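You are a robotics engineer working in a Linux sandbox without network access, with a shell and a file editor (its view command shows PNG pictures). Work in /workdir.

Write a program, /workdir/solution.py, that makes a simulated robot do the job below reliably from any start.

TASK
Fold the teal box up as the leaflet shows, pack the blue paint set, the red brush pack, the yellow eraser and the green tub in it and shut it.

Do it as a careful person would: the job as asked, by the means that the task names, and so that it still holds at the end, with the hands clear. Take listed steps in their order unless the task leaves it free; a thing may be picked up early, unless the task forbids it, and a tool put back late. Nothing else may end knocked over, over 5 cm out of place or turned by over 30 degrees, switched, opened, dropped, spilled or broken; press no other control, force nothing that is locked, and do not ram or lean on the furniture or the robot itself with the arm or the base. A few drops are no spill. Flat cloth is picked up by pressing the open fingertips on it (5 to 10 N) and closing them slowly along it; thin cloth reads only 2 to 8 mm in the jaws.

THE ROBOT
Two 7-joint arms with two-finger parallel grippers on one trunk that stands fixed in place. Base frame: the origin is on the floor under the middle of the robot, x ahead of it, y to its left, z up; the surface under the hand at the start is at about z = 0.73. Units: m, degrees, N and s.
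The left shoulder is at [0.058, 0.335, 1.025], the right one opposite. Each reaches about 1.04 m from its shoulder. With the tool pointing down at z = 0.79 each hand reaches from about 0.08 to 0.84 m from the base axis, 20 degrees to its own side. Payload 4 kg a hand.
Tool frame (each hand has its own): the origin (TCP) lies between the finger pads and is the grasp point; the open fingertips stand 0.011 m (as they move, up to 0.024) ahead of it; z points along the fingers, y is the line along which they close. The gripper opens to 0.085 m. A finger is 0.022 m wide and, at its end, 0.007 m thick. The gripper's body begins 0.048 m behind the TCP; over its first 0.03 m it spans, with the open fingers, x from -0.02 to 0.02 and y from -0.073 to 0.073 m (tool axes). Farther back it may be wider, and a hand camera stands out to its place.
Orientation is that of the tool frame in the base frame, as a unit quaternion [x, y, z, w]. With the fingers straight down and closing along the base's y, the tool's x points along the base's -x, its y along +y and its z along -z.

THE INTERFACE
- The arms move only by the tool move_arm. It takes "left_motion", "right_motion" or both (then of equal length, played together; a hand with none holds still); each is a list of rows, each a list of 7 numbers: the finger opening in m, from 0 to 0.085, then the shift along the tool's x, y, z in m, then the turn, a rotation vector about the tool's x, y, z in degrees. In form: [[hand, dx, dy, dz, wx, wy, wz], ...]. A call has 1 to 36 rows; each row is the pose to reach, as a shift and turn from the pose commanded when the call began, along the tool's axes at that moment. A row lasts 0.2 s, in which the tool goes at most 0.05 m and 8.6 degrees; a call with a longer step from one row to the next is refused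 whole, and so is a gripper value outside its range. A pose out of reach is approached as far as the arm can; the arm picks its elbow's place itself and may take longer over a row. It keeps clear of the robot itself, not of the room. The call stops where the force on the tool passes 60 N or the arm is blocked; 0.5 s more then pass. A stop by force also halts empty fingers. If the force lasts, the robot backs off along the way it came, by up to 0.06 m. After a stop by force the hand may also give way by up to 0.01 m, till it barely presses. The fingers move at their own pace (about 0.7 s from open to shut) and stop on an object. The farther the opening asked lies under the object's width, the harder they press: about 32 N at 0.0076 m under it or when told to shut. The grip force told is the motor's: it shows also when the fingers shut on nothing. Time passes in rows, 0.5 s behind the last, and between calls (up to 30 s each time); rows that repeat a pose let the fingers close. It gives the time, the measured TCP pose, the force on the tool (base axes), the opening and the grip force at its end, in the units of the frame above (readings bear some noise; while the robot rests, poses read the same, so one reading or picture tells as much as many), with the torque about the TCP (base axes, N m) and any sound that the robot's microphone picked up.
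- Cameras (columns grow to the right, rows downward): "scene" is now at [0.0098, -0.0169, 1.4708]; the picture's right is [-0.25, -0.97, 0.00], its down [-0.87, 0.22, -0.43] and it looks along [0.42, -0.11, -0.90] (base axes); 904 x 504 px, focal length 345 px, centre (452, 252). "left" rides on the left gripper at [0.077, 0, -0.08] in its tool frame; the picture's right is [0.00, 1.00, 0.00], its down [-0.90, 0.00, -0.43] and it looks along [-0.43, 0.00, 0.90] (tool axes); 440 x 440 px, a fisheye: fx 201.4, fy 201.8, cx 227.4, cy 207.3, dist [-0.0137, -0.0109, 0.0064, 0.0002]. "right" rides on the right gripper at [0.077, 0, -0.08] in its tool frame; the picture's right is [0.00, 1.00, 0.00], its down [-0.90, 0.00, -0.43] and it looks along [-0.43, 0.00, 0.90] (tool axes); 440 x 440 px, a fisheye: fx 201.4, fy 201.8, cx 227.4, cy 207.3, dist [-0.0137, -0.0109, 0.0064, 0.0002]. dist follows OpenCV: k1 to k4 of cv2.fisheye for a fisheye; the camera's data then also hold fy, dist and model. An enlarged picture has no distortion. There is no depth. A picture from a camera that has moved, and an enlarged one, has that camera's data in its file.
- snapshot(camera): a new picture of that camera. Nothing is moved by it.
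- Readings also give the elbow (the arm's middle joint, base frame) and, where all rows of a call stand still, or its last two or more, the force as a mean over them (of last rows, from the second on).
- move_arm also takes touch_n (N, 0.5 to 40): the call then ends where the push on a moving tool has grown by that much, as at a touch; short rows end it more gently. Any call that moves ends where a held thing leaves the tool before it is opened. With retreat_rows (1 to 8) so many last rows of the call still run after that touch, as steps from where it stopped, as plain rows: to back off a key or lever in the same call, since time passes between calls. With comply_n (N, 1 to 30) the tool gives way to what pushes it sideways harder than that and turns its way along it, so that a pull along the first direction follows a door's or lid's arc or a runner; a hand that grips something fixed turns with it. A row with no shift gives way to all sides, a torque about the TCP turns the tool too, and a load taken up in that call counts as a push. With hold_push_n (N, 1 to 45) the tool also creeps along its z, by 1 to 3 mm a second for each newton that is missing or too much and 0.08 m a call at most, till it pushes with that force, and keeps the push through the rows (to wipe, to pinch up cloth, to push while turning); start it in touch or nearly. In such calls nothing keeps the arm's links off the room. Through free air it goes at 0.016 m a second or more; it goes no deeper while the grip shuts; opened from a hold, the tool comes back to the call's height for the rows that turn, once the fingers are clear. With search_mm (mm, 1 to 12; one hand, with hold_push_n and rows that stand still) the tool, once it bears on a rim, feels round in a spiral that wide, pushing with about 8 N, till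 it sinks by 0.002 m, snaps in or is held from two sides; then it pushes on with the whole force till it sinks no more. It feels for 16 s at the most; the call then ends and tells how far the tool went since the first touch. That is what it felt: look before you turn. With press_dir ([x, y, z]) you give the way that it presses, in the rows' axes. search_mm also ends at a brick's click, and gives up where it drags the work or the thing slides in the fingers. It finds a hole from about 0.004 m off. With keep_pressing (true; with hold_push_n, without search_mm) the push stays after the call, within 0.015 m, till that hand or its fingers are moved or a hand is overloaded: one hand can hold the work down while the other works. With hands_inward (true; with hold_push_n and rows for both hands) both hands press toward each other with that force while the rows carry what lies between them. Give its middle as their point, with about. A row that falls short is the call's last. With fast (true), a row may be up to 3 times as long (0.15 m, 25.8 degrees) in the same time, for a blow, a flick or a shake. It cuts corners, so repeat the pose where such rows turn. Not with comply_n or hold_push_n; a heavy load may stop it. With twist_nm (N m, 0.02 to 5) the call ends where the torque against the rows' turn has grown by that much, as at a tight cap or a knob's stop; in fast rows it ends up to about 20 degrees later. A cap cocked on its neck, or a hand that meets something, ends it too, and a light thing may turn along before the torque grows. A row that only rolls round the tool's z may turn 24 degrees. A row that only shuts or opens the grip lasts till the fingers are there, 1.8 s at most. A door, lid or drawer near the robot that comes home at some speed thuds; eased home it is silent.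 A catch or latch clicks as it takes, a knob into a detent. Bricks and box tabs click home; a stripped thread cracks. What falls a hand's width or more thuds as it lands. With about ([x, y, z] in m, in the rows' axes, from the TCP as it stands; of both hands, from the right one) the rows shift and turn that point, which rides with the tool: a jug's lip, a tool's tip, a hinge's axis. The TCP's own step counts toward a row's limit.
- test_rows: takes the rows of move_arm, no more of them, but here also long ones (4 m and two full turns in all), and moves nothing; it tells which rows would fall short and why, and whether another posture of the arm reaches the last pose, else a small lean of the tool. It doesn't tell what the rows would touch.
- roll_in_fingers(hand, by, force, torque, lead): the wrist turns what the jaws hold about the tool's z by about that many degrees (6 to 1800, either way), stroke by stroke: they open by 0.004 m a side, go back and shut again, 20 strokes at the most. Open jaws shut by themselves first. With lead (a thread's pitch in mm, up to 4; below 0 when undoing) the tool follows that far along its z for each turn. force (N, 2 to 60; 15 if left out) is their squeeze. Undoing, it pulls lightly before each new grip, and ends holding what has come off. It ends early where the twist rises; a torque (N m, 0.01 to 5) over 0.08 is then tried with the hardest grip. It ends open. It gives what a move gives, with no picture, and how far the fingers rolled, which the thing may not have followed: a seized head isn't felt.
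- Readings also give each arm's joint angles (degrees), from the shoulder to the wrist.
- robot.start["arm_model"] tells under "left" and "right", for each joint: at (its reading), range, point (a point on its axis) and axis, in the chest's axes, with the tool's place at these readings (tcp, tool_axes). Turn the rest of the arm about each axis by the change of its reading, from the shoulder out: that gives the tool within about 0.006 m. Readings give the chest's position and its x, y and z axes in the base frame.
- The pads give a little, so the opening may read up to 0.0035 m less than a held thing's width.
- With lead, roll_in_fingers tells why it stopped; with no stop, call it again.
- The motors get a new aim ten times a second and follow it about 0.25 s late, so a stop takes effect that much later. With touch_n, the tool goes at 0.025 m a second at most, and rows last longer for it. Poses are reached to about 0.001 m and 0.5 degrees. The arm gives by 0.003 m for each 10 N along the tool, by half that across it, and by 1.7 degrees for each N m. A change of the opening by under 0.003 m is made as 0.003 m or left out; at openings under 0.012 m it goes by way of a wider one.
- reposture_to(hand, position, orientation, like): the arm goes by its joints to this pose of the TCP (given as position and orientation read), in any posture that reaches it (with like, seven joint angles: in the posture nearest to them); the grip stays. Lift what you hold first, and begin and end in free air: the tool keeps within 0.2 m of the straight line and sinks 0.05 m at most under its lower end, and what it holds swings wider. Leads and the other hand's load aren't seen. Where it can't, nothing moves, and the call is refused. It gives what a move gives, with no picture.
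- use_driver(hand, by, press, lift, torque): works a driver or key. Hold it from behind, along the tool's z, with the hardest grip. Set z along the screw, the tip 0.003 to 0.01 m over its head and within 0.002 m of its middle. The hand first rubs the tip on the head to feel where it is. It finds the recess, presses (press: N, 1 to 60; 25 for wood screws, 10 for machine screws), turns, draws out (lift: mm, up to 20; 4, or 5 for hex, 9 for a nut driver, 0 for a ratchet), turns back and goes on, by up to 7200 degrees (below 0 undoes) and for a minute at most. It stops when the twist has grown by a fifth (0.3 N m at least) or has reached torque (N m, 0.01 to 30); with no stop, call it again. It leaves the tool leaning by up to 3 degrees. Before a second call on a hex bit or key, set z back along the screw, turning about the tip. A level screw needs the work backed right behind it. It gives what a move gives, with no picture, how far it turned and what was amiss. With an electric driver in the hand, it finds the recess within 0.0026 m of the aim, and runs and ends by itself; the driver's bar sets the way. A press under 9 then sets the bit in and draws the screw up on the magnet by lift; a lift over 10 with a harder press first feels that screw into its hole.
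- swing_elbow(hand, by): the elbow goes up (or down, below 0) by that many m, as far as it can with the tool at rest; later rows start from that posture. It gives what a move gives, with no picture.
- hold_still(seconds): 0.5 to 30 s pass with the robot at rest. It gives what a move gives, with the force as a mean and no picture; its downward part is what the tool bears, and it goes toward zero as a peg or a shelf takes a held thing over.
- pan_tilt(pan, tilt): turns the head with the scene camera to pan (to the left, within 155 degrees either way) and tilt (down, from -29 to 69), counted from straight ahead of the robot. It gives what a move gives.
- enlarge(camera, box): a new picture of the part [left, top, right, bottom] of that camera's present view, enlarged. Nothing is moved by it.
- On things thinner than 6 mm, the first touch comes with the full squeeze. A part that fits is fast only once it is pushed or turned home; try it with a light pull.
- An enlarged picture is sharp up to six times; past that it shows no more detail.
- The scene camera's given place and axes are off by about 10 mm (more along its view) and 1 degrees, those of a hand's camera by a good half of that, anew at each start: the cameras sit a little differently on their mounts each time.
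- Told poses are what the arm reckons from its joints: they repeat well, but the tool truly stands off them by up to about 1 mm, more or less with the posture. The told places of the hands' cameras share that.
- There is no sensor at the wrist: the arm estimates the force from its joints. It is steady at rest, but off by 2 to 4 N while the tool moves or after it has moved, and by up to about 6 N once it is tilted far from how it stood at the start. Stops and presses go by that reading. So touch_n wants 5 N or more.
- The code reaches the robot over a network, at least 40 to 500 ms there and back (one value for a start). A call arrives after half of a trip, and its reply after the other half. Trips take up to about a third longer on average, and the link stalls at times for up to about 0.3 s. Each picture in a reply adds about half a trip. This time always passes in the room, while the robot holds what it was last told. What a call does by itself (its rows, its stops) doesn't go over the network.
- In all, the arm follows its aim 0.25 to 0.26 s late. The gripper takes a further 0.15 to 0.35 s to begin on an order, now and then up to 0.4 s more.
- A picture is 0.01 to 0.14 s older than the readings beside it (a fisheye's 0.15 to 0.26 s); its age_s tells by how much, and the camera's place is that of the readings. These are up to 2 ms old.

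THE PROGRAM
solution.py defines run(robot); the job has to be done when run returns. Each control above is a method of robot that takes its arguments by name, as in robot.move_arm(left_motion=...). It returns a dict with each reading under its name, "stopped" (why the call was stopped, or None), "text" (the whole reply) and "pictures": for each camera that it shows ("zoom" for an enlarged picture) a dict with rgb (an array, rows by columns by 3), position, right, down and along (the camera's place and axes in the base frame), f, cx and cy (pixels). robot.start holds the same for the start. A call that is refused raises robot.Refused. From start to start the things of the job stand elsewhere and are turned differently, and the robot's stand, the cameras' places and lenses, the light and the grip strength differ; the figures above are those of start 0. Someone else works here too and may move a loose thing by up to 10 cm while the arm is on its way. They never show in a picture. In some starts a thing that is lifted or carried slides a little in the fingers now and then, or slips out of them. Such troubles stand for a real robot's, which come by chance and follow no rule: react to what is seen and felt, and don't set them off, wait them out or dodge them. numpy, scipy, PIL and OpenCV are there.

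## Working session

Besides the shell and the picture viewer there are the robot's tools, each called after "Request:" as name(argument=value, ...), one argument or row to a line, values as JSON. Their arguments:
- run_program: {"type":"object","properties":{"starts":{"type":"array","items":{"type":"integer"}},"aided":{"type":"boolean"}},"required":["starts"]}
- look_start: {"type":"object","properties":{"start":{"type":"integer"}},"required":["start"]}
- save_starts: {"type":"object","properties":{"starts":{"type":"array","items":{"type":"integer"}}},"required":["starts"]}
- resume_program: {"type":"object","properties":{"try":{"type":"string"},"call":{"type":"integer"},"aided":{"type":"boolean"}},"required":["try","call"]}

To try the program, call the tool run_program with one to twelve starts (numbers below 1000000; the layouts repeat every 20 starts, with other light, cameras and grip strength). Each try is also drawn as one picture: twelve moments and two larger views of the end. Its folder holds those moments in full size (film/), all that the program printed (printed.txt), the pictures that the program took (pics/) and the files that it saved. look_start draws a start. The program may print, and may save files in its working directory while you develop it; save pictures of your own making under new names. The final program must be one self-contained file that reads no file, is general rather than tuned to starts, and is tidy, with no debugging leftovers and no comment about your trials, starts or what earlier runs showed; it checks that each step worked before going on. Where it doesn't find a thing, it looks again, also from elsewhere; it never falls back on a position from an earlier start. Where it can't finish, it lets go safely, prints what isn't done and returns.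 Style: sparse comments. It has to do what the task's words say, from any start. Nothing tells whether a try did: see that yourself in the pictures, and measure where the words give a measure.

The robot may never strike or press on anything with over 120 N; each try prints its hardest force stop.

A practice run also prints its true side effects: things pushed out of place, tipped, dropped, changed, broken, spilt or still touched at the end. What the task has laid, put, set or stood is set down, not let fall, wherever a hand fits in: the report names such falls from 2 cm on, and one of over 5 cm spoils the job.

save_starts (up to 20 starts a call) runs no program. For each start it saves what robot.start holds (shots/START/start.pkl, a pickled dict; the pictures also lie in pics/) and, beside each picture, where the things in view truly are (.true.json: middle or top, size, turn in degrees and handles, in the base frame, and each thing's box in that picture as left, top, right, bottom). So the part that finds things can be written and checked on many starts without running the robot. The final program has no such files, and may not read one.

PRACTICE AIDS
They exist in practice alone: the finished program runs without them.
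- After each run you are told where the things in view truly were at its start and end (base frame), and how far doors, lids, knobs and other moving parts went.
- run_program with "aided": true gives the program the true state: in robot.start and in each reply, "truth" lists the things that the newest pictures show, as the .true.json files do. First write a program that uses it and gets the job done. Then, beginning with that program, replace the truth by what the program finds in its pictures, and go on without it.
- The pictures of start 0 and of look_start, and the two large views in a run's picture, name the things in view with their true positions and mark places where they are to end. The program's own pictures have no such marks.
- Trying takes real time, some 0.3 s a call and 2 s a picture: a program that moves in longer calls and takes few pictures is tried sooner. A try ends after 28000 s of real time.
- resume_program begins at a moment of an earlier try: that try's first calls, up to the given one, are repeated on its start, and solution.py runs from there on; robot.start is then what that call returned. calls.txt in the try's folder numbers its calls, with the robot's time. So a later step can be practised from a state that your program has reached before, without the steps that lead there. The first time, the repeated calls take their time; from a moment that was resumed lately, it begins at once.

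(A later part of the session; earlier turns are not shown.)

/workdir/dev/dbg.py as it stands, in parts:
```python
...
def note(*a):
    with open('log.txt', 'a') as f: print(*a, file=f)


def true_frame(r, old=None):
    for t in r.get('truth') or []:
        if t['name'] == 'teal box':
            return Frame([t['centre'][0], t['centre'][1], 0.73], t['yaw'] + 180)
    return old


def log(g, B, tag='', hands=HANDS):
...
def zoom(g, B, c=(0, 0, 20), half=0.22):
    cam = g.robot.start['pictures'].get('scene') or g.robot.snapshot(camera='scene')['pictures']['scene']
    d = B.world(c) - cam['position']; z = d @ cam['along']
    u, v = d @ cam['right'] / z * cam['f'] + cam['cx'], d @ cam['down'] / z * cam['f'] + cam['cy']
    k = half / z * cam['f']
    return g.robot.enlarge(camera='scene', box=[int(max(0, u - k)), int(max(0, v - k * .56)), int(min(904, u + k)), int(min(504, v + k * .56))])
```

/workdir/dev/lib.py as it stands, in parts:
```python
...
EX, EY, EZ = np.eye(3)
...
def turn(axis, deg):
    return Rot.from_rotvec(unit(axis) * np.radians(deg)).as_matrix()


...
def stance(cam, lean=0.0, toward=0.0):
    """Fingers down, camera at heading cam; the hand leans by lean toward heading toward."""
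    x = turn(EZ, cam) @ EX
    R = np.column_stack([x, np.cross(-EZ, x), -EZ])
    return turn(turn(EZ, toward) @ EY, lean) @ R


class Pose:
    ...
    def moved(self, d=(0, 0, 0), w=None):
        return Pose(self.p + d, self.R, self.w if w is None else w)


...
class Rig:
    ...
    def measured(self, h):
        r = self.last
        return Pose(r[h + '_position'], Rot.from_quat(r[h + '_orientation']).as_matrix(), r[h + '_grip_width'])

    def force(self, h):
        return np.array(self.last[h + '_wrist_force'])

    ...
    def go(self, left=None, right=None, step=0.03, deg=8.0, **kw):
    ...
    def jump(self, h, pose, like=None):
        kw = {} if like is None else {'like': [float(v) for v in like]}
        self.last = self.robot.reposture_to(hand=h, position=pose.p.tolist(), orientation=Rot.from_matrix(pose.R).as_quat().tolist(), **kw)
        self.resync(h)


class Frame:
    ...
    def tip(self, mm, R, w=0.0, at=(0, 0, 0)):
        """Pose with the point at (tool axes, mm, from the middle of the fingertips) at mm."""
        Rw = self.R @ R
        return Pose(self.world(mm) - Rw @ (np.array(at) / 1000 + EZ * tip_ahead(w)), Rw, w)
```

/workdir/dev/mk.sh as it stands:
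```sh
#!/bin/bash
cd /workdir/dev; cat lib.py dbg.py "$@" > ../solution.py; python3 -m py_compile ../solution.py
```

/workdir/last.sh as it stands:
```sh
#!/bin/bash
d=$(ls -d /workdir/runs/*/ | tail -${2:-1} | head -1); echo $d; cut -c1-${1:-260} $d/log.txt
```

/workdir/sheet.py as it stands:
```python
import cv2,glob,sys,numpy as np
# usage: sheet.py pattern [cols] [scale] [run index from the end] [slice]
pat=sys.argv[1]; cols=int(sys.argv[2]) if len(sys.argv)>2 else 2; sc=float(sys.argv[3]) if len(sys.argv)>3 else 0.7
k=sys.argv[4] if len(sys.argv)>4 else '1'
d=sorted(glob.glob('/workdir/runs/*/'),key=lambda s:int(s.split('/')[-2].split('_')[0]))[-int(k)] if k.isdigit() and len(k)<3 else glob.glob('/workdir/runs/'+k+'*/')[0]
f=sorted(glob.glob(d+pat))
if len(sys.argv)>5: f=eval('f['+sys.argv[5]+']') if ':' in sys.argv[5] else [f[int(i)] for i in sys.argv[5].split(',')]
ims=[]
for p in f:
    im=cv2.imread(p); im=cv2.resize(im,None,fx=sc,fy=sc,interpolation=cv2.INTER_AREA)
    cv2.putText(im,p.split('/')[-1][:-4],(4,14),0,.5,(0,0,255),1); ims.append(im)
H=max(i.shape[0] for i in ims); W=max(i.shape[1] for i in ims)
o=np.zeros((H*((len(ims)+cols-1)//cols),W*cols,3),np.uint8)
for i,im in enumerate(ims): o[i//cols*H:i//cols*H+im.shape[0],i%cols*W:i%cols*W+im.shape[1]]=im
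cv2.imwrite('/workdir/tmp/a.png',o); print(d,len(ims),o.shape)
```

Request:
run_program(
  starts=[19],
  aided=true,
)

```text
start 19: the program ran to its end; ended at 57 s after 33 calls; force stops 0; side effects: none; picture: runs/011_start19/film.png
truly, at the start (base frame, m): teal box middle [0.52, -0.163, 0.731], turned -179.0 degrees; blue paint set middle [0.593, 0.257, 0.752], turned -56.0 degrees; teal box inside top [0.52, -0.165, 0.733], turned -179.0 degrees; red brush pack middle [0.665, 0.307, 0.751], turned -56.0 degrees; yellow eraser middle [0.489, 0.236, 0.751], turned -56.0 degrees; green tub middle [0.537, 0.167, 0.76], turned -56.0 degrees; teal box right side middle [0.412, -0.165, 0.731], turned to -0.0 degrees (shut 90.0, open 0.0); teal box right front ear middle [0.411, -0.053, 0.731], turned to -0.0 degrees (shut 90.0, open 0.0); starter goods board middle [0.583, 0.25, 0.736], turned -56.0 degrees; teal box front wall middle [0.518, -0.051, 0.731], turned to -0.0 degrees (shut 90.0, open 0.0); teal box wall top middle [0.517, -0.022, 0.731], turned to -0.0 degrees (shut 90.0, open 0.0); teal box inner wall middle [0.516, 0.006, 0.731], turned to -0.0 degrees (shut 90.0, open 0.0); teal box right back ear middle [0.415, -0.277, 0.731], turned to 0.0 degrees (shut 90.0, open 0.0); teal box back wall middle [0.522, -0.276, 0.731], turned to -0.0 degrees (shut 90.0, open 0.0); teal box left side middle [0.627, -0.161, 0.731], turned to -0.0 degrees (shut 90.0, open 0.0); teal box left front ear middle [0.625, -0.049, 0.731], turned to -0.0 degrees (shut 90.0, open 0.0)
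truly, at the end (base frame, m): teal box middle [0.502, -0.163, 0.732], turned -178.0 degrees; blue paint set middle [0.593, 0.257, 0.752], turned -56.0 degrees; teal box inside top [0.502, -0.165, 0.733], turned -178.0 degrees; red brush pack middle [0.665, 0.307, 0.751], turned -56.0 degrees; yellow eraser middle [0.489, 0.236, 0.751], turned -56.0 degrees; green tub middle [0.537, 0.167, 0.76], turned -56.0 degrees; teal box right side middle [0.395, -0.167, 0.732], turned to 0.0 degrees (shut 90.0, open 0.0); teal box right front ear middle [0.391, -0.054, 0.732], turned to 0.0 degrees (shut 90.0, open 0.0); teal box right back ear middle [0.399, -0.278, 0.732], turned to 0.0 degrees (shut 90.0, open 0.0); teal box front wall middle [0.498, -0.051, 0.732], turned to 0.0 degrees (shut 90.0, open 0.0); teal box back wall middle [0.506, -0.275, 0.732], turned to 0.0 degrees (shut 90.0, open 0.0); teal box wall top middle [0.497, -0.022, 0.732], turned to -0.0 degrees (shut 90.0, open 0.0); teal box inner wall middle [0.496, 0.007, 0.732], turned to -0.0 degrees (shut 90.0, open 0.0); teal box left side middle [0.609, -0.159, 0.732], turned to 0.0 degrees (shut 90.0, open 0.0); teal box left front ear middle [0.605, -0.047, 0.732], turned to 0.0 degrees (shut 90.0, open 0.0); teal box left back ear middle [0.613, -0.271, 0.732], turned to 0.0 degrees (shut 90.0, open 0.0)
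truly, parts that move: teal box right side turns from 90 (shut) to 0 (open) degrees: -0 at the start, -0 to 10.2 on the way, 0 at the end; teal box right front ear turns from 90 (shut) to 0 (open) degrees: -0 at the start, -0 to -0 on the way, 0 at the end; teal box front wall turns from 90 (shut) to 0 (open) degrees: -0 at the start, -0 to -0 on the way, 0 at the end; teal box wall top turns from 90 (shut) to 0 (open) degrees: -0 at the start, -0 to -0 on the way, -0 at the end; teal box inner wall turns from 90 (shut) to 0 (open) degrees: -0 at the start, -0 to -0 on the way, -0 at the end; teal box right back ear turns from 90 (shut) to 0 (open) degrees: 0 at the start, 0 to 0 on the way, 0 at the end; teal box back wall turns from 90 (shut) to 0 (open) degrees: -0 at the start, -0 to -0 on the way, 0 at the end; teal box left side turns from 90 (shut) to 0 (open) degrees: -0 at the start, -0 to -0 on the way, 0 at the end
```

```bash
cd /workdir; ./last.sh | sed 's/| box \[0, -\?[01], 1\] y0 t0//'
```

```text
/workdir/runs/011_start19/
touch      t21 | R [-94.1,0.2,1.0] e[0.0,0.0,0.0] F[-0.3,0.3,0.9] w85.1 | box [0, 0, 2] y0 t0  STOP in row 8 (right hand): the force on the tool changed
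press      t22 | R [-94.6,0.3,0.8] e[-0.1,0.3,7.4] F[-3.3,-1.5,18.2] w85.6  
close      t24 | R [-96.7,0.5,1.0] e[-2.1,0.5,6.4] F[-5.5,-2.8,16.8] w77.7 | box [-3, 0, 1] y0 t0 
l1         t25 | R [-94.1,0.6,1.7] e[0.0,0.6,5.4] F[-5.2,-0.6,10.6] w77.2  Sn1.7
l4         t26 | R [-93.8,1.0,3.6] e[0.2,1.0,5.4] F[-4.3,-0.1,10.2] w77.2 | box [1, 0, 1] y0 t0 Sn5.9
l7         t27 | R [-93.2,0.8,5.2] e[0.5,0.8,5.0] F[-1.2,-0.6,10.4] w77.2 | box [1, 0, 1] y0 t0 Sn9.9
l10        t28 | R [-87.4,0.8,6.2] e[0.0,0.0,0.0] F[-0.8,-0.4,0.8] w68.0 | box [2, 0, 1] y0 t0  STOP in row 2 (right hand): the held thing left the tool;
l14        t30 | R [-88.4,0.5,5.4] e[2.7,0.6,1.5] F[2.8,-0.9,4.9] w72.8 | box [-4, 0, 1] y0 t0 
l18        t31 | R [-89.1,0.4,7.8] e[1.4,0.4,1.7] F[1.4,0.4,4.5] w72.4 | box [-5, 0, 1] y0 t0 
l22        t32 | R [-88.4,0.3,9.3] e[1.2,0.3,0.9] F[1.7,-0.0,1.9] w72.4 | box [-5, 0, 1] y0 t0 
off        t34 | R [-97.0,-0.1,21.2] e[-0.0,-0.1,-0.8] F[-0.1,-0.8,0.8] w85.1 | box [-5, 0, 2] y0 t0 
wait       t37 | R [-97.0,-0.1,21.1] e[-0.0,-0.1,-0.9] F[-0.2,-0.7,0.8] w85.1 | box [-5, 0, 2] y0 t0 
touch      t41 | R [-94.7,-0.3,1.2] e[0.0,0.0,0.0] F[-0.7,1.1,1.2] w85.1   STOP in row 8 (right hand): the force on the tool changed
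press      t42 | R [-94.3,-0.3,0.9] e[0.2,-0.3,13.5] F[-4.9,-4.8,32.6] w85.6  
close      t43 | R [-95.5,0.2,0.8] e[-0.9,0.2,10.7] F[-6.1,-2.6,25.0] w78.3 | box [-2, 0, 1] y1 t0 
l1         t44 | R [-95.5,0.4,1.4] e[-1.4,0.4,9.5] F[-9.1,-0.8,22.0] w78.3 | box [-2, 0, 1] y1 t0 Sn1.5
l4         t45 | R [-94.8,0.4,3.4] e[-1.0,0.4,9.5] F[-9.2,-2.8,21.4] w78.8 | box [-2, 0, 1] y1 t0 Sn5.6
l7         t46 | R [-94.1,0.8,5.3] e[-0.6,0.8,9.2] F[-7.6,-2.5,22.1] w79.6 | box [-1, 0, 1] y0 t0 Sn10
l10        t48 | R [-87.9,1.4,0.2] e[0.0,0.0,0.0] F[-0.3,-0.4,1.6] w69.3 | box [-10, 1, 2] y1 t0  STOP in row 2 (right hand): the held thing left the tool;
l14        t50 | R [-88.5,0.4,-1.0] e[2.6,0.4,1.1] F[2.7,0.5,3.7] w70.8 | box [-12, 0, 1] y1 t0 
l18        t50 | R [-88.9,0.5,0.4] e[1.5,0.4,0.4] F[1.7,-0.6,2.8] w70.4 | box [-13, 0, 1] y1 t0 
l22        t52 | R [-88.6,0.2,2.5] e[0.9,0.1,0.4] F[0.7,0.1,0.7] w70.4 | box [-13, 0, 1] y1 t0 
off        t53 | R [-98.5,-0.2,21.5] e[0.4,-0.3,-0.5] F[1.3,1.3,-0.9] w85.1 | box [-13, 0, 2] y1 t0 
wait       t56 | R [-98.6,-0.3,21.3] e[0.3,-0.4,-0.7] F[1.2,1.3,-0.9] w85.1 | box [-13, 0, 2] y1 t0 
```

```bash
cd /workdir/dev; cat > e1.py <<'EOF'


def run(robot):
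    g = Rig(robot); B = true_frame(robot.start); R_ = ('right',)
    R0 = stance(-90); sg = np.sign(R0[0, 1])
    g.go(left=g.cmd['left'].moved(w=0.08), right=g.cmd['right'].moved((0, -0.1, 0), w=0.062))
    for s, rock in ((-1, 0), (1, 1)):
        def P(x, z, lean, w, k=0):
            R = turn(EY, -s * lean) @ turn(EX, k) @ R0
            return B.tip([s * x, -11, z], R, w, [11, -s * sg * w * 500, 0])
        if s < 0: g.jump('right', P(75, 200, -2, .062), [0, 40, 0, 90, 0, 60, -100])
        else: g.go(right=g.cmd['right'].moved((0, 0, .06)))
        g.go(right=[P(75, 80, -2, .062), P(75, 12, -2, .062)])
        zoom(g, B)
        B = true_frame(g.last)
        g.go(right=P(75, -5, -2, .062), step=0.002, touch_n=8); log(g, B, 'touch', R_)
        z = 2.6 - 8; w = 0.051
        g.go(right=P(75, z, -2, .062), step=0.004); log(g, B, 'press', R_)
        x = 75 + 3
        g.go(right=[P(x, z, -2, w)] * 4); log(g, B, 'close', R_)
        for lean in (2, 5, 8, 12, 16, 20, 25, 30, 40):
            ok = g.go(right=P(x, z, lean, w, rock * min(25, (lean + 2) * 2.5)), deg=2); log(g, B, 'l%d' % lean, R_)
            if not ok: break
        zoom(g, B)
        g.go(right=[g.cmd['right'].moved((s * .005, 0, 0.015), w=.075)] * 3); log(g, B, 'off', R_)
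        g.last = robot.hold_still(seconds=3); log(g, B, 'wait', R_)
    zoom(g, B)
EOF
./mk.sh e1.py
```

```text
(no output)
```

Request:
run_program(
  starts=[19],
  aided=true,
)

```text
start 19: the program ran to its end; ended at 55 s after 30 calls; force stops 0; side effects: none; picture: runs/012_start19/film.png
truly, at the start (base frame, m): teal box middle [0.52, -0.163, 0.731], turned -179.0 degrees; blue paint set middle [0.593, 0.257, 0.752], turned -56.0 degrees; teal box inside top [0.52, -0.165, 0.733], turned -179.0 degrees; red brush pack middle [0.665, 0.307, 0.751], turned -56.0 degrees; yellow eraser middle [0.489, 0.236, 0.751], turned -56.0 degrees; green tub middle [0.537, 0.167, 0.76], turned -56.0 degrees; teal box right side middle [0.412, -0.165, 0.731], turned to -0.0 degrees (shut 90.0, open 0.0); teal box right front ear middle [0.411, -0.053, 0.731], turned to -0.0 degrees (shut 90.0, open 0.0); starter goods board middle [0.583, 0.25, 0.736], turned -56.0 degrees; teal box front wall middle [0.518, -0.051, 0.731], turned to -0.0 degrees (shut 90.0, open 0.0); teal box wall top middle [0.517, -0.022, 0.731], turned to -0.0 degrees (shut 90.0, open 0.0); teal box inner wall middle [0.516, 0.006, 0.731], turned to -0.0 degrees (shut 90.0, open 0.0); teal box right back ear middle [0.415, -0.277, 0.731], turned to 0.0 degrees (shut 90.0, open 0.0); teal box back wall middle [0.522, -0.276, 0.731], turned to -0.0 degrees (shut 90.0, open 0.0); teal box left side middle [0.627, -0.161, 0.731], turned to -0.0 degrees (shut 90.0, open 0.0); teal box left front ear middle [0.625, -0.049, 0.731], turned to -0.0 degrees (shut 90.0, open 0.0)
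truly, at the end (base frame, m): teal box middle [0.519, -0.164, 0.732], turned -179.0 degrees; blue paint set middle [0.593, 0.257, 0.752], turned -56.0 degrees; teal box inside top [0.519, -0.166, 0.733], turned -179.0 degrees; red brush pack middle [0.665, 0.307, 0.751], turned -56.0 degrees; yellow eraser middle [0.489, 0.236, 0.751], turned -56.0 degrees; green tub middle [0.537, 0.167, 0.76], turned -56.0 degrees; teal box left side middle [0.626, -0.162, 0.732], turned to 0.4 degrees (shut 90.0, open 0.0); teal box left back ear middle [0.628, -0.274, 0.732], turned to 0.1 degrees (shut 90.0, open 0.0); teal box left front ear middle [0.624, -0.05, 0.732], turned to 0.0 degrees (shut 90.0, open 0.0); teal box back wall middle [0.521, -0.276, 0.732], turned to 0.0 degrees (shut 90.0, open 0.0); teal box front wall middle [0.517, -0.052, 0.732], turned to 0.0 degrees (shut 90.0, open 0.0); teal box wall top middle [0.517, -0.023, 0.732], turned to -0.0 degrees (shut 90.0, open 0.0); teal box inner wall middle [0.516, 0.006, 0.732], turned to -0.0 degrees (shut 90.0, open 0.0); teal box right side middle [0.412, -0.166, 0.735], turned to 6.9 degrees (shut 90.0, open 0.0); teal box left lid wing middle [0.62, -0.385, 0.732], turned to 0.0 degrees (shut 90.0, open 0.0); starter box leaflet middle [0.845, -0.26, 0.863], turned -86.0 degrees
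truly, parts that move: teal box right side turns from 90 (shut) to 0 (open) degrees: -0 at the start, -0 to 23.1 on the way, 6.9 at the end; teal box right front ear turns from 90 (shut) to 0 (open) degrees: -0 at the start, -0 to -0 on the way, -0 at the end; teal box front wall turns from 90 (shut) to 0 (open) degrees: -0 at the start, -0 to -0 on the way, 0 at the end; teal box wall top turns from 90 (shut) to 0 (open) degrees: -0 at the start, -0 to -0 on the way, -0 at the end; teal box inner wall turns from 90 (shut) to 0 (open) degrees: -0 at the start, -0 to -0 on the way, -0 at the end; teal box right back ear turns from 90 (shut) to 0 (open) degrees: 0 at the start, 0 to 0.1 on the way, 0.1 at the end; teal box back wall turns from 90 (shut) to 0 (open) degrees: -0 at the start, -0 to -0 on the way, 0 at the end; teal box left side turns from 90 (shut) to 0 (open) degrees: -0 at the start, -0 to 6.7 on the way, 0.4 at the end
```

```bash
cd /workdir; ./last.sh | sed 's/| box \[0, -\?[01], 1\] y0 t0//'
```

```text
/workdir/runs/012_start19/
touch      t21 | R [-105.1,0.1,1.1] e[0.0,0.0,0.0] F[-0.5,0.1,1.8] w62.5   STOP in row 9 (right hand): the force on the tool changed
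press      t22 | R [-104.8,0.1,0.7] e[1.2,0.1,6.4] F[-1.6,-1.3,15.6] w64.9  
close      t24 | R [-103.2,0.4,0.8] e[0.2,0.4,6.5] F[-3.7,-2.3,14.3] w53.9 | box [3, -1, 1] y0 t0 
l2         t24 | R [-103.0,0.4,2.4] e[0.0,0.4,6.4] F[-4.8,-3.0,15.1] w53.9 | box [3, -1, 1] y0 t0 Sn3.5
l5         t26 | R [-102.8,0.5,4.0] e[0.2,0.5,6.6] F[-5.8,-2.0,15.2] w54.3 | box [3, -1, 1] y0 t0 Sn6.8
l8         t26 | R [-102.6,0.6,5.2] e[0.1,0.6,6.5] F[-4.5,-3.0,14.8] w54.3 | box [3, -1, 1] y0 t0 Sn9.9
l12        t28 | R [-101.7,0.2,6.9] e[0.6,0.2,6.3] F[-4.5,0.5,16.0] w55.2 | box [3, -1, 1] y0 t0 Sn14
l16        t29 | R [-101.5,0.4,9.3] e[0.4,0.4,7.2] F[-3.1,-1.3,17.0] w54.3 | box [3, -1, 1] y0 t0 Sn18
l20        t30 | R [-100.5,0.8,11.3] e[0.9,0.8,7.4] F[-2.9,-3.9,16.2] w54.8 | box [3, -1, 1] y0 t0 Sn23
l25        t31 | R [-99.6,-0.0,8.1] e[0.0,0.0,0.0] F[0.5,0.9,0.9] w52.4 | box [-1, -1, 1] y0 t0 Sn6.9 STOP in row 3 (right hand): the held thing left the tool;
off        t33 | R [-100.9,0.6,28.0] e[1.1,0.5,-0.6] F[1.3,0.9,-2.5] w75.7 | box [-1, -1, 2] y0 t0 Sn6.9
wait       t36 | R [-100.9,0.6,27.9] e[1.1,0.5,-0.7] F[1.2,0.9,-2.5] w75.7 | box [-1, -1, 2] y0 t0 Sn6.9
touch      t43 | R [107.3,0.5,1.2] e[0.0,0.0,0.0] F[-0.5,-0.3,2.2] w62.7  Sn6.9 STOP in row 9 (right hand): the force on the tool changed
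press      t44 | R [107.1,0.6,0.5] e[1.1,0.5,6.5] F[-2.5,-1.2,11.6] w64.0  Sn6.9
close      t45 | R [104.4,0.4,0.9] e[0.9,0.4,6.5] F[-1.9,0.0,10.8] w54.3  Sn6.9 Sf0.4
l2         t47 | R [104.3,0.6,4.5] e[1.0,1.0,6.6] F[-1.0,0.4,6.5] w53.9  Sn6.9 Sf4.4
l5         t48 | R [104.0,0.4,7.5] e[1.0,1.1,7.0] F[-0.9,1.2,8.0] w53.7  Sn6.9 Sf6.7
l8         t50 | R [102.6,0.1,9.2] e[0.0,0.0,0.0] F[2.0,0.4,-2.3] w50.8  Sn6.9 Sf0.4 STOP in row 3 (right hand): the held thing left the tool;
off        t51 | R [107.0,-2.0,29.0] e[0.1,0.3,-1.2] F[-2.0,-0.1,-3.4] w75.7 | box [0, 0, 2] y0 t0 Sn6.9 Sf0.4
wait       t54 | R [107.0,-2.0,29.0] e[0.1,0.3,-1.2] F[-2.1,-0.2,-3.4] w75.7 | box [0, 0, 2] y0 t0 Sn6.9 Sf0.4
```

```bash
cd /workdir/dev
cat > e1.py <<'EOF'


def facing(R, d):
    return np.sign(R[:, 1] @ d)


def peel(g, B, h, hinge, out, L, cam, top, a0=0.0):
    """One pinch stroke: inner finger on the crease, outer pad on the flap's edge, hand rocks inward."""
    hinge, out = np.array(hinge, float), np.array(out, float)
    R0 = stance(cam); axis = np.cross(out, EZ); sg = facing(R0, -out)
    def P(d, z, lean, w):
        return B.tip(hinge - out * d + EZ * z, turn(axis, lean) @ R0, w / 1000, [0, sg * w / 2, 0])
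    span = L * np.cos(np.radians(a0 + 2)) + 5
    w0, w1 = span + 7, span - 5
    g.go(**{h: [P(5, 70, -2, w0), P(5, 9, -2, w0)]} if a0 == 0 else {h: P(5, 9, -2, w0)})
    g.go(**{h: P(5, -5.4, -2, w0)}, step=0.004); log(g, B, 'press', (h,))
    g.go(**{h: [P(4, -5.4, -2, w1)] * 4}); log(g, B, 'close', (h,))
    ok = g.go(**{h: P(4, -5.4, top, w1)}, deg=3); log(g, B, 'rock', (h,))
    g.go(**{h: [P(5, 6, top, w0 + 8)] * 3}); log(g, B, 'off', (h,))
    return P


def run(robot):
    g = Rig(robot); B = true_frame(robot.start); R_ = ('right',)
    RL = stance(90, 35, 90)
    H = lambda y, z: B.tip([0, y, z], RL, 0.06)
    g.go(left=g.cmd['left'].moved(w=0.06), right=g.cmd['right'].moved((0, -0.1, 0), w=0.062))
    g.jump('left', H(150, 200), [0, 40, 0, 90, 0, 60, -100])
    g.jump('right', B.tip([-100, -30, 200], stance(-90), .062), [0, 40, 0, 90, 0, 60, -100])
    g.go(left=[H(60, 60), H(60, 14)])
    g.go(left=H(60, 0), step=0.004); log(g, B, 'pressL')
    zoom(g, B)
    for s in (-1, 1):
        out = s * EX; hinge = np.array([s * 81.5, -30, 0])
        peel(g, B, 'right', hinge, out, 51.2, -90, 18)
        peel(g, B, 'right', hinge, out, 51.2, -90, 32, 4)
        zoom(g, B)
        R0 = stance(-90); sg = facing(R0, out); w = 0.085
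        def Q(d, z): return B.tip(hinge + out * d + EZ * z, R0, w, [0, sg * w * 500, 0])
        g.go(right=[Q(58, 20), Q(56, 12)]); log(g, B, 'ready', R_)
        path = [Q(49 * np.cos(np.radians(a)), 50 * np.sin(np.radians(a)) - 8) for a in (24, 35, 45, 55, 65)]
        g.go(right=path, step=0.005); log(g, B, 'arc', R_)
        g.go(right=Q(45, 36), step=0.01); log(g, B, 'back', R_)
        for a in ((90, 105, 115, 125) if s < 0 else (110,)):
            d = 35 / np.tan(np.radians(a)) + 1.3
            g.go(right=Q(d, 36), step=0.006); log(g, B, 'a%d' % a, R_)
            g.go(right=Q(d + 25, 36), step=0.01); log(g, B, 'back', R_)
            g.last = robot.hold_still(seconds=5); log(g, B, 'wait', R_)
        zoom(g, B)
        g.go(right=Q(d + 25, 80))
    g.last = robot.hold_still(seconds=30); log(g, B, 'wait', R_)
EOF
./mk.sh e1.py
```

```text
(no output)
```

Request:
run_program(
  starts=[19],
  aided=true,
)

```text
start 19: the program ran to its end; ended at 146 s after 54 calls; force stops 0; side effects: starter box is still touched; picture: runs/013_start19/film.png
truly, at the start (base frame, m): teal box middle [0.52, -0.163, 0.731], turned -179.0 degrees; blue paint set middle [0.593, 0.257, 0.752], turned -56.0 degrees; teal box inside top [0.52, -0.165, 0.733], turned -179.0 degrees; red brush pack middle [0.665, 0.307, 0.751], turned -56.0 degrees; yellow eraser middle [0.489, 0.236, 0.751], turned -56.0 degrees; green tub middle [0.537, 0.167, 0.76], turned -56.0 degrees; teal box right side middle [0.412, -0.165, 0.731], turned to -0.0 degrees (shut 90.0, open 0.0); teal box right front ear middle [0.411, -0.053, 0.731], turned to -0.0 degrees (shut 90.0, open 0.0); starter goods board middle [0.583, 0.25, 0.736], turned -56.0 degrees; teal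 box front wall middle [0.518, -0.051, 0.731], turned to -0.0 degrees (shut 90.0, open 0.0); teal box wall top middle [0.517, -0.022, 0.731], turned to -0.0 degrees (shut 90.0, open 0.0); teal box inner wall middle [0.516, 0.006, 0.731], turned to -0.0 degrees (shut 90.0, open 0.0); teal box right back ear middle [0.415, -0.277, 0.731], turned to 0.0 degrees (shut 90.0, open 0.0); teal box back wall middle [0.522, -0.276, 0.731], turned to -0.0 degrees (shut 90.0, open 0.0); teal box left side middle [0.627, -0.161, 0.731], turned to -0.0 degrees (shut 90.0, open 0.0); teal box left front ear middle [0.625, -0.049, 0.731], turned to -0.0 degrees (shut 90.0, open 0.0)
truly, at the end (base frame, m): teal box middle [0.522, -0.164, 0.732], turned -178.0 degrees; blue paint set middle [0.593, 0.257, 0.752], turned -56.0 degrees; teal box inside top [0.522, -0.165, 0.733], turned -178.0 degrees; red brush pack middle [0.665, 0.307, 0.751], turned -56.0 degrees; yellow eraser middle [0.489, 0.236, 0.751], turned -56.0 degrees; green tub middle [0.537, 0.167, 0.76], turned -56.0 degrees; teal box front wall middle [0.518, -0.051, 0.732], turned to 0.0 degrees (shut 90.0, open 0.0); teal box wall top middle [0.517, -0.023, 0.732], turned to -0.0 degrees (shut 90.0, open 0.0); teal box inner wall middle [0.516, 0.006, 0.732], turned to -0.0 degrees (shut 90.0, open 0.0); teal box left side middle [0.629, -0.159, 0.733], turned to 2.3 degrees (shut 90.0, open 0.0); teal box left front ear middle [0.625, -0.047, 0.733], turned to 0.0 degrees (shut 90.0, open 0.0); teal box right front ear middle [0.411, -0.055, 0.737], turned to 0.0 degrees (shut 90.0, open 0.0); teal box back wall middle [0.527, -0.276, 0.731], turned to -0.0 degrees (shut 90.0, open 0.0); teal box right side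 middle [0.416, -0.168, 0.737], turned to 11.7 degrees (shut 90.0, open 0.0); teal box left back ear middle [0.633, -0.271, 0.733], turned to 0.0 degrees (shut 90.0, open 0.0); teal box right back ear middle [0.42, -0.279, 0.737], turned to 0.0 degrees (shut 90.0, open 0.0)
truly, parts that move: teal box right side turns from 90 (shut) to 0 (open) degrees: -0 at the start, -0 to 35.8 on the way, 11.7 at the end; teal box right front ear turns from 90 (shut) to 0 (open) degrees: -0 at the start, -0 to -0 on the way, 0 at the end; teal box front wall turns from 90 (shut) to 0 (open) degrees: -0 at the start, -0 to -0 on the way, 0 at the end; teal box wall top turns from 90 (shut) to 0 (open) degrees: -0 at the start, -0 to -0 on the way, -0 at the end; teal box inner wall turns from 90 (shut) to 0 (open) degrees: -0 at the start, -0 to -0 on the way, -0 at the end; teal box right back ear turns from 90 (shut) to 0 (open) degrees: 0 at the start, 0 to 0 on the way, 0 at the end; teal box back wall turns from 90 (shut) to 0 (open) degrees: -0 at the start, -0 to -0 on the way, -0 at the end; teal box left side turns from 90 (shut) to 0 (open) degrees: -0 at the start, -0 to 2.3 on the way, 2.3 at the end
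```

```bash
cd /workdir; ./last.sh | sed 's/| box \[0, -\?[01], 1\] y0 t0//'
```

```text
/workdir/runs/013_start19/
pressL     t23 | L [1.8,60.4,8.6] e[1.7,0.3,8.3] F[-2.1,1.6,13.4] w61.6 | R [-100.3,-30.0,200.2] e[-0.2,0.1,0.1] F[0.3,-0.0,0.2] w62.5  
press      t27 | R [-107.7,-29.9,1.0] e[0.4,0.1,7.0] F[-1.1,-1.6,16.0] w64.9  
close      t29 | R [-104.5,-30.3,0.9] e[-1.4,-0.3,6.3] F[-4.9,-0.1,13.7] w55.7  
rock       t31 | R [-102.6,-30.0,10.7] e[-1.3,0.1,7.7] F[-6.0,1.0,16.0] w54.8  Sn22
off        t32 | R [-110.1,-30.8,17.4] e[0.2,-0.8,0.2] F[1.8,-1.0,-1.0] w71.9 | box [1, -1, 1] y0 t0 Sn4.5
press      t34 | R [-107.3,-30.1,0.9] e[0.7,-0.0,6.8] F[-3.4,-0.8,14.8] w65.1 | box [1, -1, 1] y0 t0 Sn4.5
close      t36 | R [-103.6,-30.0,1.0] e[-0.8,0.0,6.4] F[-5.4,-0.1,12.5] w55.2 | box [1, -1, 1] y0 t0 Sn4.5
rock       t39 | R [-101.5,-30.0,13.2] e[-2.7,0.1,4.5] F[-6.9,-1.8,10.1] w54.3 | box [2, 0, 1] y0 t0 Sn36
off        t40 | R [-106.9,-30.1,25.2] e[-0.5,-0.1,0.3] F[1.5,2.0,-0.7] w71.3 | box [2, 0, 1] y0 t0 Sn12
ready      t42 | R [-94.9,-30.3,12.1] e[0.2,-0.3,0.0] F[-1.4,-0.7,1.0] w85.1 | box [2, 0, 1] y0 t0 Sn12
arc        t44 | R [-59.3,-30.7,37.3] e[0.5,-0.7,-0.1] F[-1.2,0.7,-0.2] w85.1 | box [2, 0, 1] y0 t0 Sn12
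back       t46 | R [-84.0,-30.7,36.3] e[0.1,-0.6,0.2] F[0.1,0.1,-0.6] w85.1 | box [2, 0, 1] y0 t0 Sn12
a90        t48 | R [-40.4,-30.3,36.7] e[-0.0,-0.3,0.6] F[-1.0,-0.7,-1.2] w85.1 | box [2, 0, 1] y0 t0 Sn12
back       t49 | R [-65.8,-30.7,36.7] e[-0.4,-0.7,0.6] F[0.9,1.0,0.3] w85.1 | box [2, 0, 1] y0 t0 Sn12
wait       t55 | R [-65.4,-30.5,36.8] e[-0.0,-0.5,0.7] F[1.0,1.1,0.2] w85.1 | box [2, 0, 1] y0 t0 Sn12
a105       t56 | R [-31.4,-30.0,36.4] e[-0.4,0.0,0.3] F[-1.0,1.4,-1.3] w85.1 | box [2, -1, 1] y0 t0 Sn12
back       t58 | R [-56.4,-29.7,36.3] e[-0.5,0.3,0.2] F[-0.5,1.0,-1.6] w85.1 | box [2, -1, 1] y0 t0 Sn12
wait       t63 | R [-56.1,-30.4,36.6] e[-0.1,-0.3,0.5] F[-0.8,2.1,-1.1] w85.1 | box [2, -1, 1] y0 t0 Sn12
a115       t65 | R [-24.4,-30.3,36.4] e[-0.4,-0.3,0.3] F[-0.3,1.0,-1.3] w85.1 | box [2, -1, 1] y0 t0 Sn12
back       t66 | R [-49.3,-30.4,36.7] e[-0.3,-0.3,0.6] F[1.1,-0.7,-1.0] w85.1 | box [2, -1, 1] y0 t0 Sn12
wait       t72 | R [-49.1,-30.4,36.3] e[-0.1,-0.3,0.2] F[1.2,-0.7,-1.1] w85.1 | box [2, -1, 1] y0 t0 Sn12
a125       t74 | R [-15.2,-30.5,36.6] e[0.7,-0.5,0.5] F[-1.3,-0.9,-0.5] w85.1 | box [2, -1, 1] y0 t0 Sn12
back       t75 | R [-40.3,-30.2,36.2] e[0.6,-0.2,0.1] F[1.2,-0.6,-1.2] w85.1 | box [2, -1, 1] y0 t0 Sn12
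wait       t80 | R [-40.4,-30.1,36.3] e[0.5,-0.1,0.2] F[1.2,-0.6,-1.3] w85.1 | box [2, -1, 1] y0 t0 Sn12
press      t85 | R [109.0,-30.0,0.7] e[1.0,-0.0,6.7] F[-5.1,-1.4,10.7] w65.1 | box [2, -1, 1] y0 t0 Sn12
close      t87 | R [106.3,-30.1,0.9] e[3.2,-0.1,6.7] F[2.1,0.6,6.9] w53.9 | box [2, -1, 1] y0 t0 Sn12 Sf0.8
rock       t89 | R [101.1,-29.6,7.9] e[0.0,0.0,0.0] F[-0.7,-0.8,2.1] w51.7 | box [2, -1, 1] y0 t0 Sn12 STOP in row 7 (right hand): the held thing left the tool;
off        t90 | R [110.1,-30.2,15.9] e[-0.2,-0.1,-1.2] F[-1.5,-0.1,-1.0] w71.5 | box [2, 0, 1] y1 t0 Sn12
press      t93 | R [108.3,-30.0,0.6] e[0.4,-0.1,6.6] F[-2.9,-0.4,12.4] w64.5 | box [2, 0, 1] y1 t0 Sn12
close      t95 | R [105.5,-29.7,0.9] e[2.5,0.2,6.4] F[0.8,-0.5,9.2] w54.8 | box [1, 0, 1] y1 t0 Sn12 Sf0.5
rock       t98 | R [99.3,-29.8,4.2] e[0.0,0.0,0.0] F[-2.5,0.1,1.1] w53.7 | box [3, -1, 1] y1 t0 Sn12 Sf2.3 STOP in row 9 (right hand): the held thing left the tool;
off        t99 | R [106.3,-29.8,23.7] e[-0.2,0.2,-1.0] F[-2.0,0.6,-0.8] w70.8 | box [3, -1, 1] y1 t0 Sn12 Sf2.3
ready      t101 | R [95.2,-29.8,11.0] e[0.3,0.2,-1.1] F[-0.4,-0.4,-0.9] w85.1 | box [2, -1, 1] y1 t0 Sn12 Sf2.3
arc        t104 | R [58.9,-30.0,36.3] e[-0.7,-0.0,-1.1] F[0.4,0.9,-1.1] w85.1 | box [2, -1, 2] y1 t0 Sn12 Sf2.3
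back       t105 | R [83.9,-29.9,35.0] e[-0.0,0.1,-1.1] F[-2.0,-1.0,-0.9] w85.1 | box [2, -1, 2] y1 t0 Sn12 Sf2.3
a110       t108 | R [27.2,-29.9,35.2] e[-0.3,0.1,-0.9] F[1.2,-0.5,-0.2] w85.1 | box [2, -1, 2] y1 t0 Sn12 Sf2.3
back       t109 | R [52.4,-30.3,35.7] e[-0.1,-0.3,-0.4] F[-1.7,0.2,-1.8] w85.1 | box [2, -1, 1] y1 t0 Sn12 Sf2.3
wait       t114 | R [52.4,-30.2,35.7] e[-0.1,-0.2,-0.4] F[-1.8,0.0,-1.8] w85.1 | box [2, -1, 2] y1 t0 Sn12 Sf2.3
wait       t146 | R [52.0,-29.9,79.3] e[-0.5,0.1,-0.8] F[-2.0,0.0,-0.9] w85.1 | box [2, -1, 2] y1 t0 Sn12 Sf2.3
```

```bash
cd /workdir/dev; cat > e1.py <<'EOF'


def facing(R, d):
    return np.sign(R[:, 1] @ d)


def ang(g, name):
    return [t['now'] for t in g.last['truth'] if t['name'] == 'teal box ' + name][0]


def trial(g, B, h, s, d=5, depth=8, l0=-2, over=5, top=11, cam=-90, k0=0):
    out = s * EX; hinge = np.array([s * 81.5, 0, 0]); L = 51.2
    name = 'left side' if s > 0 else 'right side'
    R0 = stance(cam); axis = np.cross(out, EZ); sg = facing(R0, -out)
    def P(d, z, lean, w):
        return B.tip(hinge - out * d + EZ * z, turn(axis, lean) @ R0, w / 1000, [0, sg * w / 2, 0])
    span = L + d
    w0, w1 = span + 5, span - over
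    g.go(**{h: [P(d, 14, l0, w0), P(d, 9, l0, w0)]})
    a0 = ang(g, name)
    g.go(**{h: P(d, 2.6 - depth, l0, w0)}, step=0.004); f0 = g.force(h)[2]
    dd = d - (w0 - span) / 2
    g.go(**{h: [P(dd, 2.6 - depth, l0, w1)] * 4}); wc = g.measured(h).w * 1000 - w1; f1 = g.force(h)[2]
    ok = g.go(**{h: P(dd, 2.6 - depth, top, w1)}, deg=4); a1 = ang(g, name); w2 = g.measured(h).w * 1000 - w1
    res = g.last['stopped']; a2 = -1
    if ok:
        ok = g.go(**{h: [P(dd, 2.6 - depth, top - 0.3 * (i % 2), w1) for i in range(20)]}); res = g.last['stopped']; a2 = ang(g, name)
    note('s%d d%d depth%d l0 %.0f over%d: a0 %.1f F %.0f %.0f give %.1f %.1f a %.1f -> %.1f' % (s, d, depth, l0, over, a0, f0, f1, wc, w2, a1, a2), (res or '')[:20])
    g.go(**{h: [P(d, 8, top, w0 + 8)] * 2})


def run(robot):
    g = Rig(robot); B = true_frame(robot.start); R_ = ('right',)
    g.go(right=g.cmd['right'].moved((0, -0.1, 0), w=0.062))
    g.jump('right', B.tip([100, 0, 100], stance(-90), .062), [0, 40, 0, 90, 0, 60, -100])
    zoom(g, B)
    for kw in (dict(), dict(depth=14), dict(depth=14, over=9), dict(depth=20, over=9), dict(depth=14, l0=-1), dict(depth=14, l0=-4), dict(depth=14, d=1), dict(depth=14, d=10), dict(depth=14, over=3), dict(depth=8, over=9)):
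        trial(g, true_frame(g.last), 'right', 1, **kw)
EOF
./mk.sh e1.py
```

```text
(no output)
```

Request:
run_program(
  starts=[19],
  aided=true,
)

```text
start 19: the program ran to its end; ended at 114 s after 57 calls; force stops 0; side effects: none; picture: runs/014_start19/film.png
truly, at the start (base frame, m): teal box middle [0.52, -0.163, 0.731], turned -179.0 degrees; blue paint set middle [0.593, 0.257, 0.752], turned -56.0 degrees; teal box inside top [0.52, -0.165, 0.733], turned -179.0 degrees; red brush pack middle [0.665, 0.307, 0.751], turned -56.0 degrees; yellow eraser middle [0.489, 0.236, 0.751], turned -56.0 degrees; green tub middle [0.537, 0.167, 0.76], turned -56.0 degrees; teal box right side middle [0.412, -0.165, 0.731], turned to -0.0 degrees (shut 90.0, open 0.0); teal box right front ear middle [0.411, -0.053, 0.731], turned to -0.0 degrees (shut 90.0, open 0.0); starter goods board middle [0.583, 0.25, 0.736], turned -56.0 degrees; teal box front wall middle [0.518, -0.051, 0.731], turned to -0.0 degrees (shut 90.0, open 0.0); teal box wall top middle [0.517, -0.022, 0.731], turned to -0.0 degrees (shut 90.0, open 0.0); teal box inner wall middle [0.516, 0.006, 0.731], turned to -0.0 degrees (shut 90.0, open 0.0); teal box right back ear middle [0.415, -0.277, 0.731], turned to 0.0 degrees (shut 90.0, open 0.0); teal box back wall middle [0.522, -0.276, 0.731], turned to -0.0 degrees (shut 90.0, open 0.0); teal box left side middle [0.627, -0.161, 0.731], turned to -0.0 degrees (shut 90.0, open 0.0); teal box left front ear middle [0.625, -0.049, 0.731], turned to -0.0 degrees (shut 90.0, open 0.0)
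truly, at the end (base frame, m): teal box middle [0.577, -0.156, 0.732], turned -180.0 degrees; blue paint set middle [0.593, 0.257, 0.752], turned -56.0 degrees; teal box inside top [0.577, -0.158, 0.733], turned -180.0 degrees; red brush pack middle [0.665, 0.307, 0.751], turned -56.0 degrees; yellow eraser middle [0.489, 0.236, 0.751], turned -56.0 degrees; green tub middle [0.537, 0.167, 0.76], turned -56.0 degrees; teal box left side middle [0.684, -0.156, 0.732], turned to 0.9 degrees (shut 90.0, open 0.0); teal box left back ear middle [0.684, -0.268, 0.732], turned to 0.0 degrees (shut 90.0, open 0.0); teal box left front ear middle [0.684, -0.044, 0.732], turned to 0.0 degrees (shut 90.0, open 0.0); teal box back wall middle [0.577, -0.268, 0.732], turned to -0.0 degrees (shut 90.0, open 0.0); teal box front wall middle [0.577, -0.044, 0.732], turned to 0.0 degrees (shut 90.0, open 0.0); teal box wall top middle [0.577, -0.015, 0.732], turned to -0.0 degrees (shut 90.0, open 0.0); starter box leaflet middle [0.845, -0.26, 0.863], turned -86.0 degrees; teal box inner wall middle [0.577, 0.014, 0.732], turned to 0.0 degrees (shut 90.0, open 0.0); teal box right side middle [0.47, -0.156, 0.732], turned to 0.0 degrees (shut 90.0, open 0.0); teal box left lid wing middle [0.674, -0.379, 0.732], turned to 0.0 degrees (shut 90.0, open 0.0)
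truly, parts that move: teal box right side turns from 90 (shut) to 0 (open) degrees: -0 at the start, -0 to -0 on the way, 0 at the end; teal box right front ear turns from 90 (shut) to 0 (open) degrees: -0 at the start, -0 to -0 on the way, 0 at the end; teal box front wall turns from 90 (shut) to 0 (open) degrees: -0 at the start, -0 to -0 on the way, 0 at the end; teal box wall top turns from 90 (shut) to 0 (open) degrees: -0 at the start, -0 to -0 on the way, -0 at the end; teal box inner wall turns from 90 (shut) to 0 (open) degrees: -0 at the start, -0 to -0 on the way, 0 at the end; teal box right back ear turns from 90 (shut) to 0 (open) degrees: 0 at the start, 0 to 0 on the way, 0 at the end; teal box back wall turns from 90 (shut) to 0 (open) degrees: -0 at the start, -0 to -0 on the way, -0 at the end; teal box left side turns from 90 (shut) to 0 (open) degrees: -0 at the start, -0 to 14.7 on the way, 0.9 at the end
```

```bash
cd /workdir; ./last.sh | sed 's/| box \[0, -\?[01], 1\] y0 t0//'
```

```text
/workdir/runs/014_start19/
s1 d5 depth8 l0 -2 over5: a0 -0.0 F 10 10 give 2.7 -0.8 a 0.2 -> -1.0 stopped in row 4 (ri
s1 d5 depth14 l0 -2 over5: a0 0.2 F 20 21 give 3.6 0.5 a 1.1 -> -1.0 stopped in row 4 (ri
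s1 d5 depth14 l0 -2 over9: a0 1.1 F 21 16 give 4.5 4.1 a 14.7 -> 14.7 
s1 d5 depth20 l0 -2 over9: a0 0.0 F 27 28 give 7.6 6.7 a 14.0 -> 14.0 
s1 d5 depth14 l0 -1 over5: a0 0.8 F 20 21 give 4.5 2.0 a 0.1 -> -1.0 stopped in row 3 (ri
s1 d5 depth14 l0 -4 over5: a0 0.1 F 21 20 give 3.1 2.5 a -0.0 -> -0.0 
s1 d1 depth14 l0 -2 over5: a0 0.1 F 20 20 give 4.1 1.2 a 0.1 -> -1.0 stopped in row 4 (ri
s1 d10 depth14 l0 -2 over5: a0 0.1 F 20 18 give 3.9 1.4 a 0.1 -> -1.0 stopped in row 4 (ri
s1 d5 depth14 l0 -2 over3: a0 0.1 F 21 20 give 2.9 2.5 a 0.1 -> -1.0 stopped in row 4 (ri
s1 d5 depth8 l0 -2 over9: a0 0.1 F 13 8 give 3.2 2.7 a 13.6 -> 13.5 
```

```bash
cd /workdir/dev; cat > e1.py <<'EOF'


def facing(R, d):
    return np.sign(R[:, 1] @ d)


def peel(g, B, h, hinge, out, L, cam, top, a0=0.0):
    """One pinch stroke: inner finger on the crease, outer pad on the flap's edge, hand rocks inward."""
    hinge, out = np.array(hinge, float), np.array(out, float)
    R0 = stance(cam); axis = np.cross(out, EZ); sg = facing(R0, -out)
    def P(d, z, lean, w):
        return B.tip(hinge - out * d + EZ * z, turn(axis, lean) @ R0, w / 1000, [0, sg * w / 2, 0])
    span = L * np.cos(np.radians(a0 + 2)) + 6
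    w0, w1 = span + 6, span - 10
    g.go(**{h: [P(6, 70, -2, w0), P(6, 9, -2, w0)]} if a0 == 0 else {h: P(6, 9, -2, w0)})
    g.go(**{h: P(6, -12, -2, w0)}, step=0.004); log(g, B, 'press', (h,))
    g.go(**{h: [P(2, -12, -2, w1)] * 4}); log(g, B, 'close', (h,))
    ok = g.go(**{h: P(2, -12, top, w1)}, deg=4); log(g, B, 'rock', (h,))
    g.go(**{h: [P(2, 2, top, w1), P(6, 8, top, w0 + 8), P(6, 8, top, w0 + 8)]}, step=0.008); log(g, B, 'off', (h,))
    return P


def run(robot):
    g = Rig(robot); B = true_frame(robot.start); R_ = ('right',)
    RL = stance(90, 35, 90)
    H = lambda y, z: B.tip([0, y, z], RL, 0.06)
    g.go(left=g.cmd['left'].moved(w=0.06), right=g.cmd['right'].moved((0, -0.1, 0), w=0.062))
    g.jump('left', H(150, 200), [0, 40, 0, 90, 0, 60, -100])
    g.jump('right', B.tip([-100, -30, 200], stance(-90), .062), [0, 40, 0, 90, 0, 60, -100])
    g.go(left=[H(60, 60), H(60, 14)])
    g.go(left=H(60, -4), step=0.004); log(g, B, 'pressL')
    zoom(g, B)
    for s in (-1, 1):
        out = s * EX; hinge = np.array([s * 81.5, -30, 0])
        peel(g, B, 'right', hinge, out, 51.2, -90, 20)
        if s < 0: peel(g, B, 'right', hinge, out, 51.2, -90, 32, 4)
        R0 = stance(-90); sg = facing(R0, out); w = 0.085
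        def Q(d, z, lean=0): return B.tip(hinge + out * d + EZ * z, turn(np.cross(out, EZ), lean) @ R0, w, [0, sg * w * 500, 0])
        g.go(right=[Q(58, 20), Q(56, 0.5, -3)]); log(g, B, 'ready', R_)
        a0 = 12 if s < 0 else 5
        path = [Q(44 * np.cos(np.radians(a)), 0.5 + 48 * (np.sin(np.radians(a)) - np.sin(np.radians(a0))), -3) for a in (a0, 20, 28, 35, 45, 55, 65)]
        g.go(right=path[:2], step=0.004); log(g, B, 'arc', R_)
        g.go(right=path[2:], step=0.005); log(g, B, 'arc', R_)
        g.go(right=Q(50, 25), step=0.01); log(g, B, 'back', R_)
        for a in ((90, 105, 120, 135) if s < 0 else (125,)):
            d = 29 / np.tan(np.radians(a)) + 1.3
            g.go(right=Q(d, 30), step=0.006); log(g, B, 'a%d' % a, R_)
            g.go(right=Q(d + 35, 30), step=0.01); log(g, B, 'back', R_)
            g.last = robot.hold_still(seconds=5); log(g, B, 'wait', R_)
        zoom(g, B)
        g.go(right=Q(d + 35, 80))
    g.last = robot.hold_still(seconds=30); log(g, B, 'wait', R_)
EOF
./mk.sh e1.py
```

```text
(no output)
```

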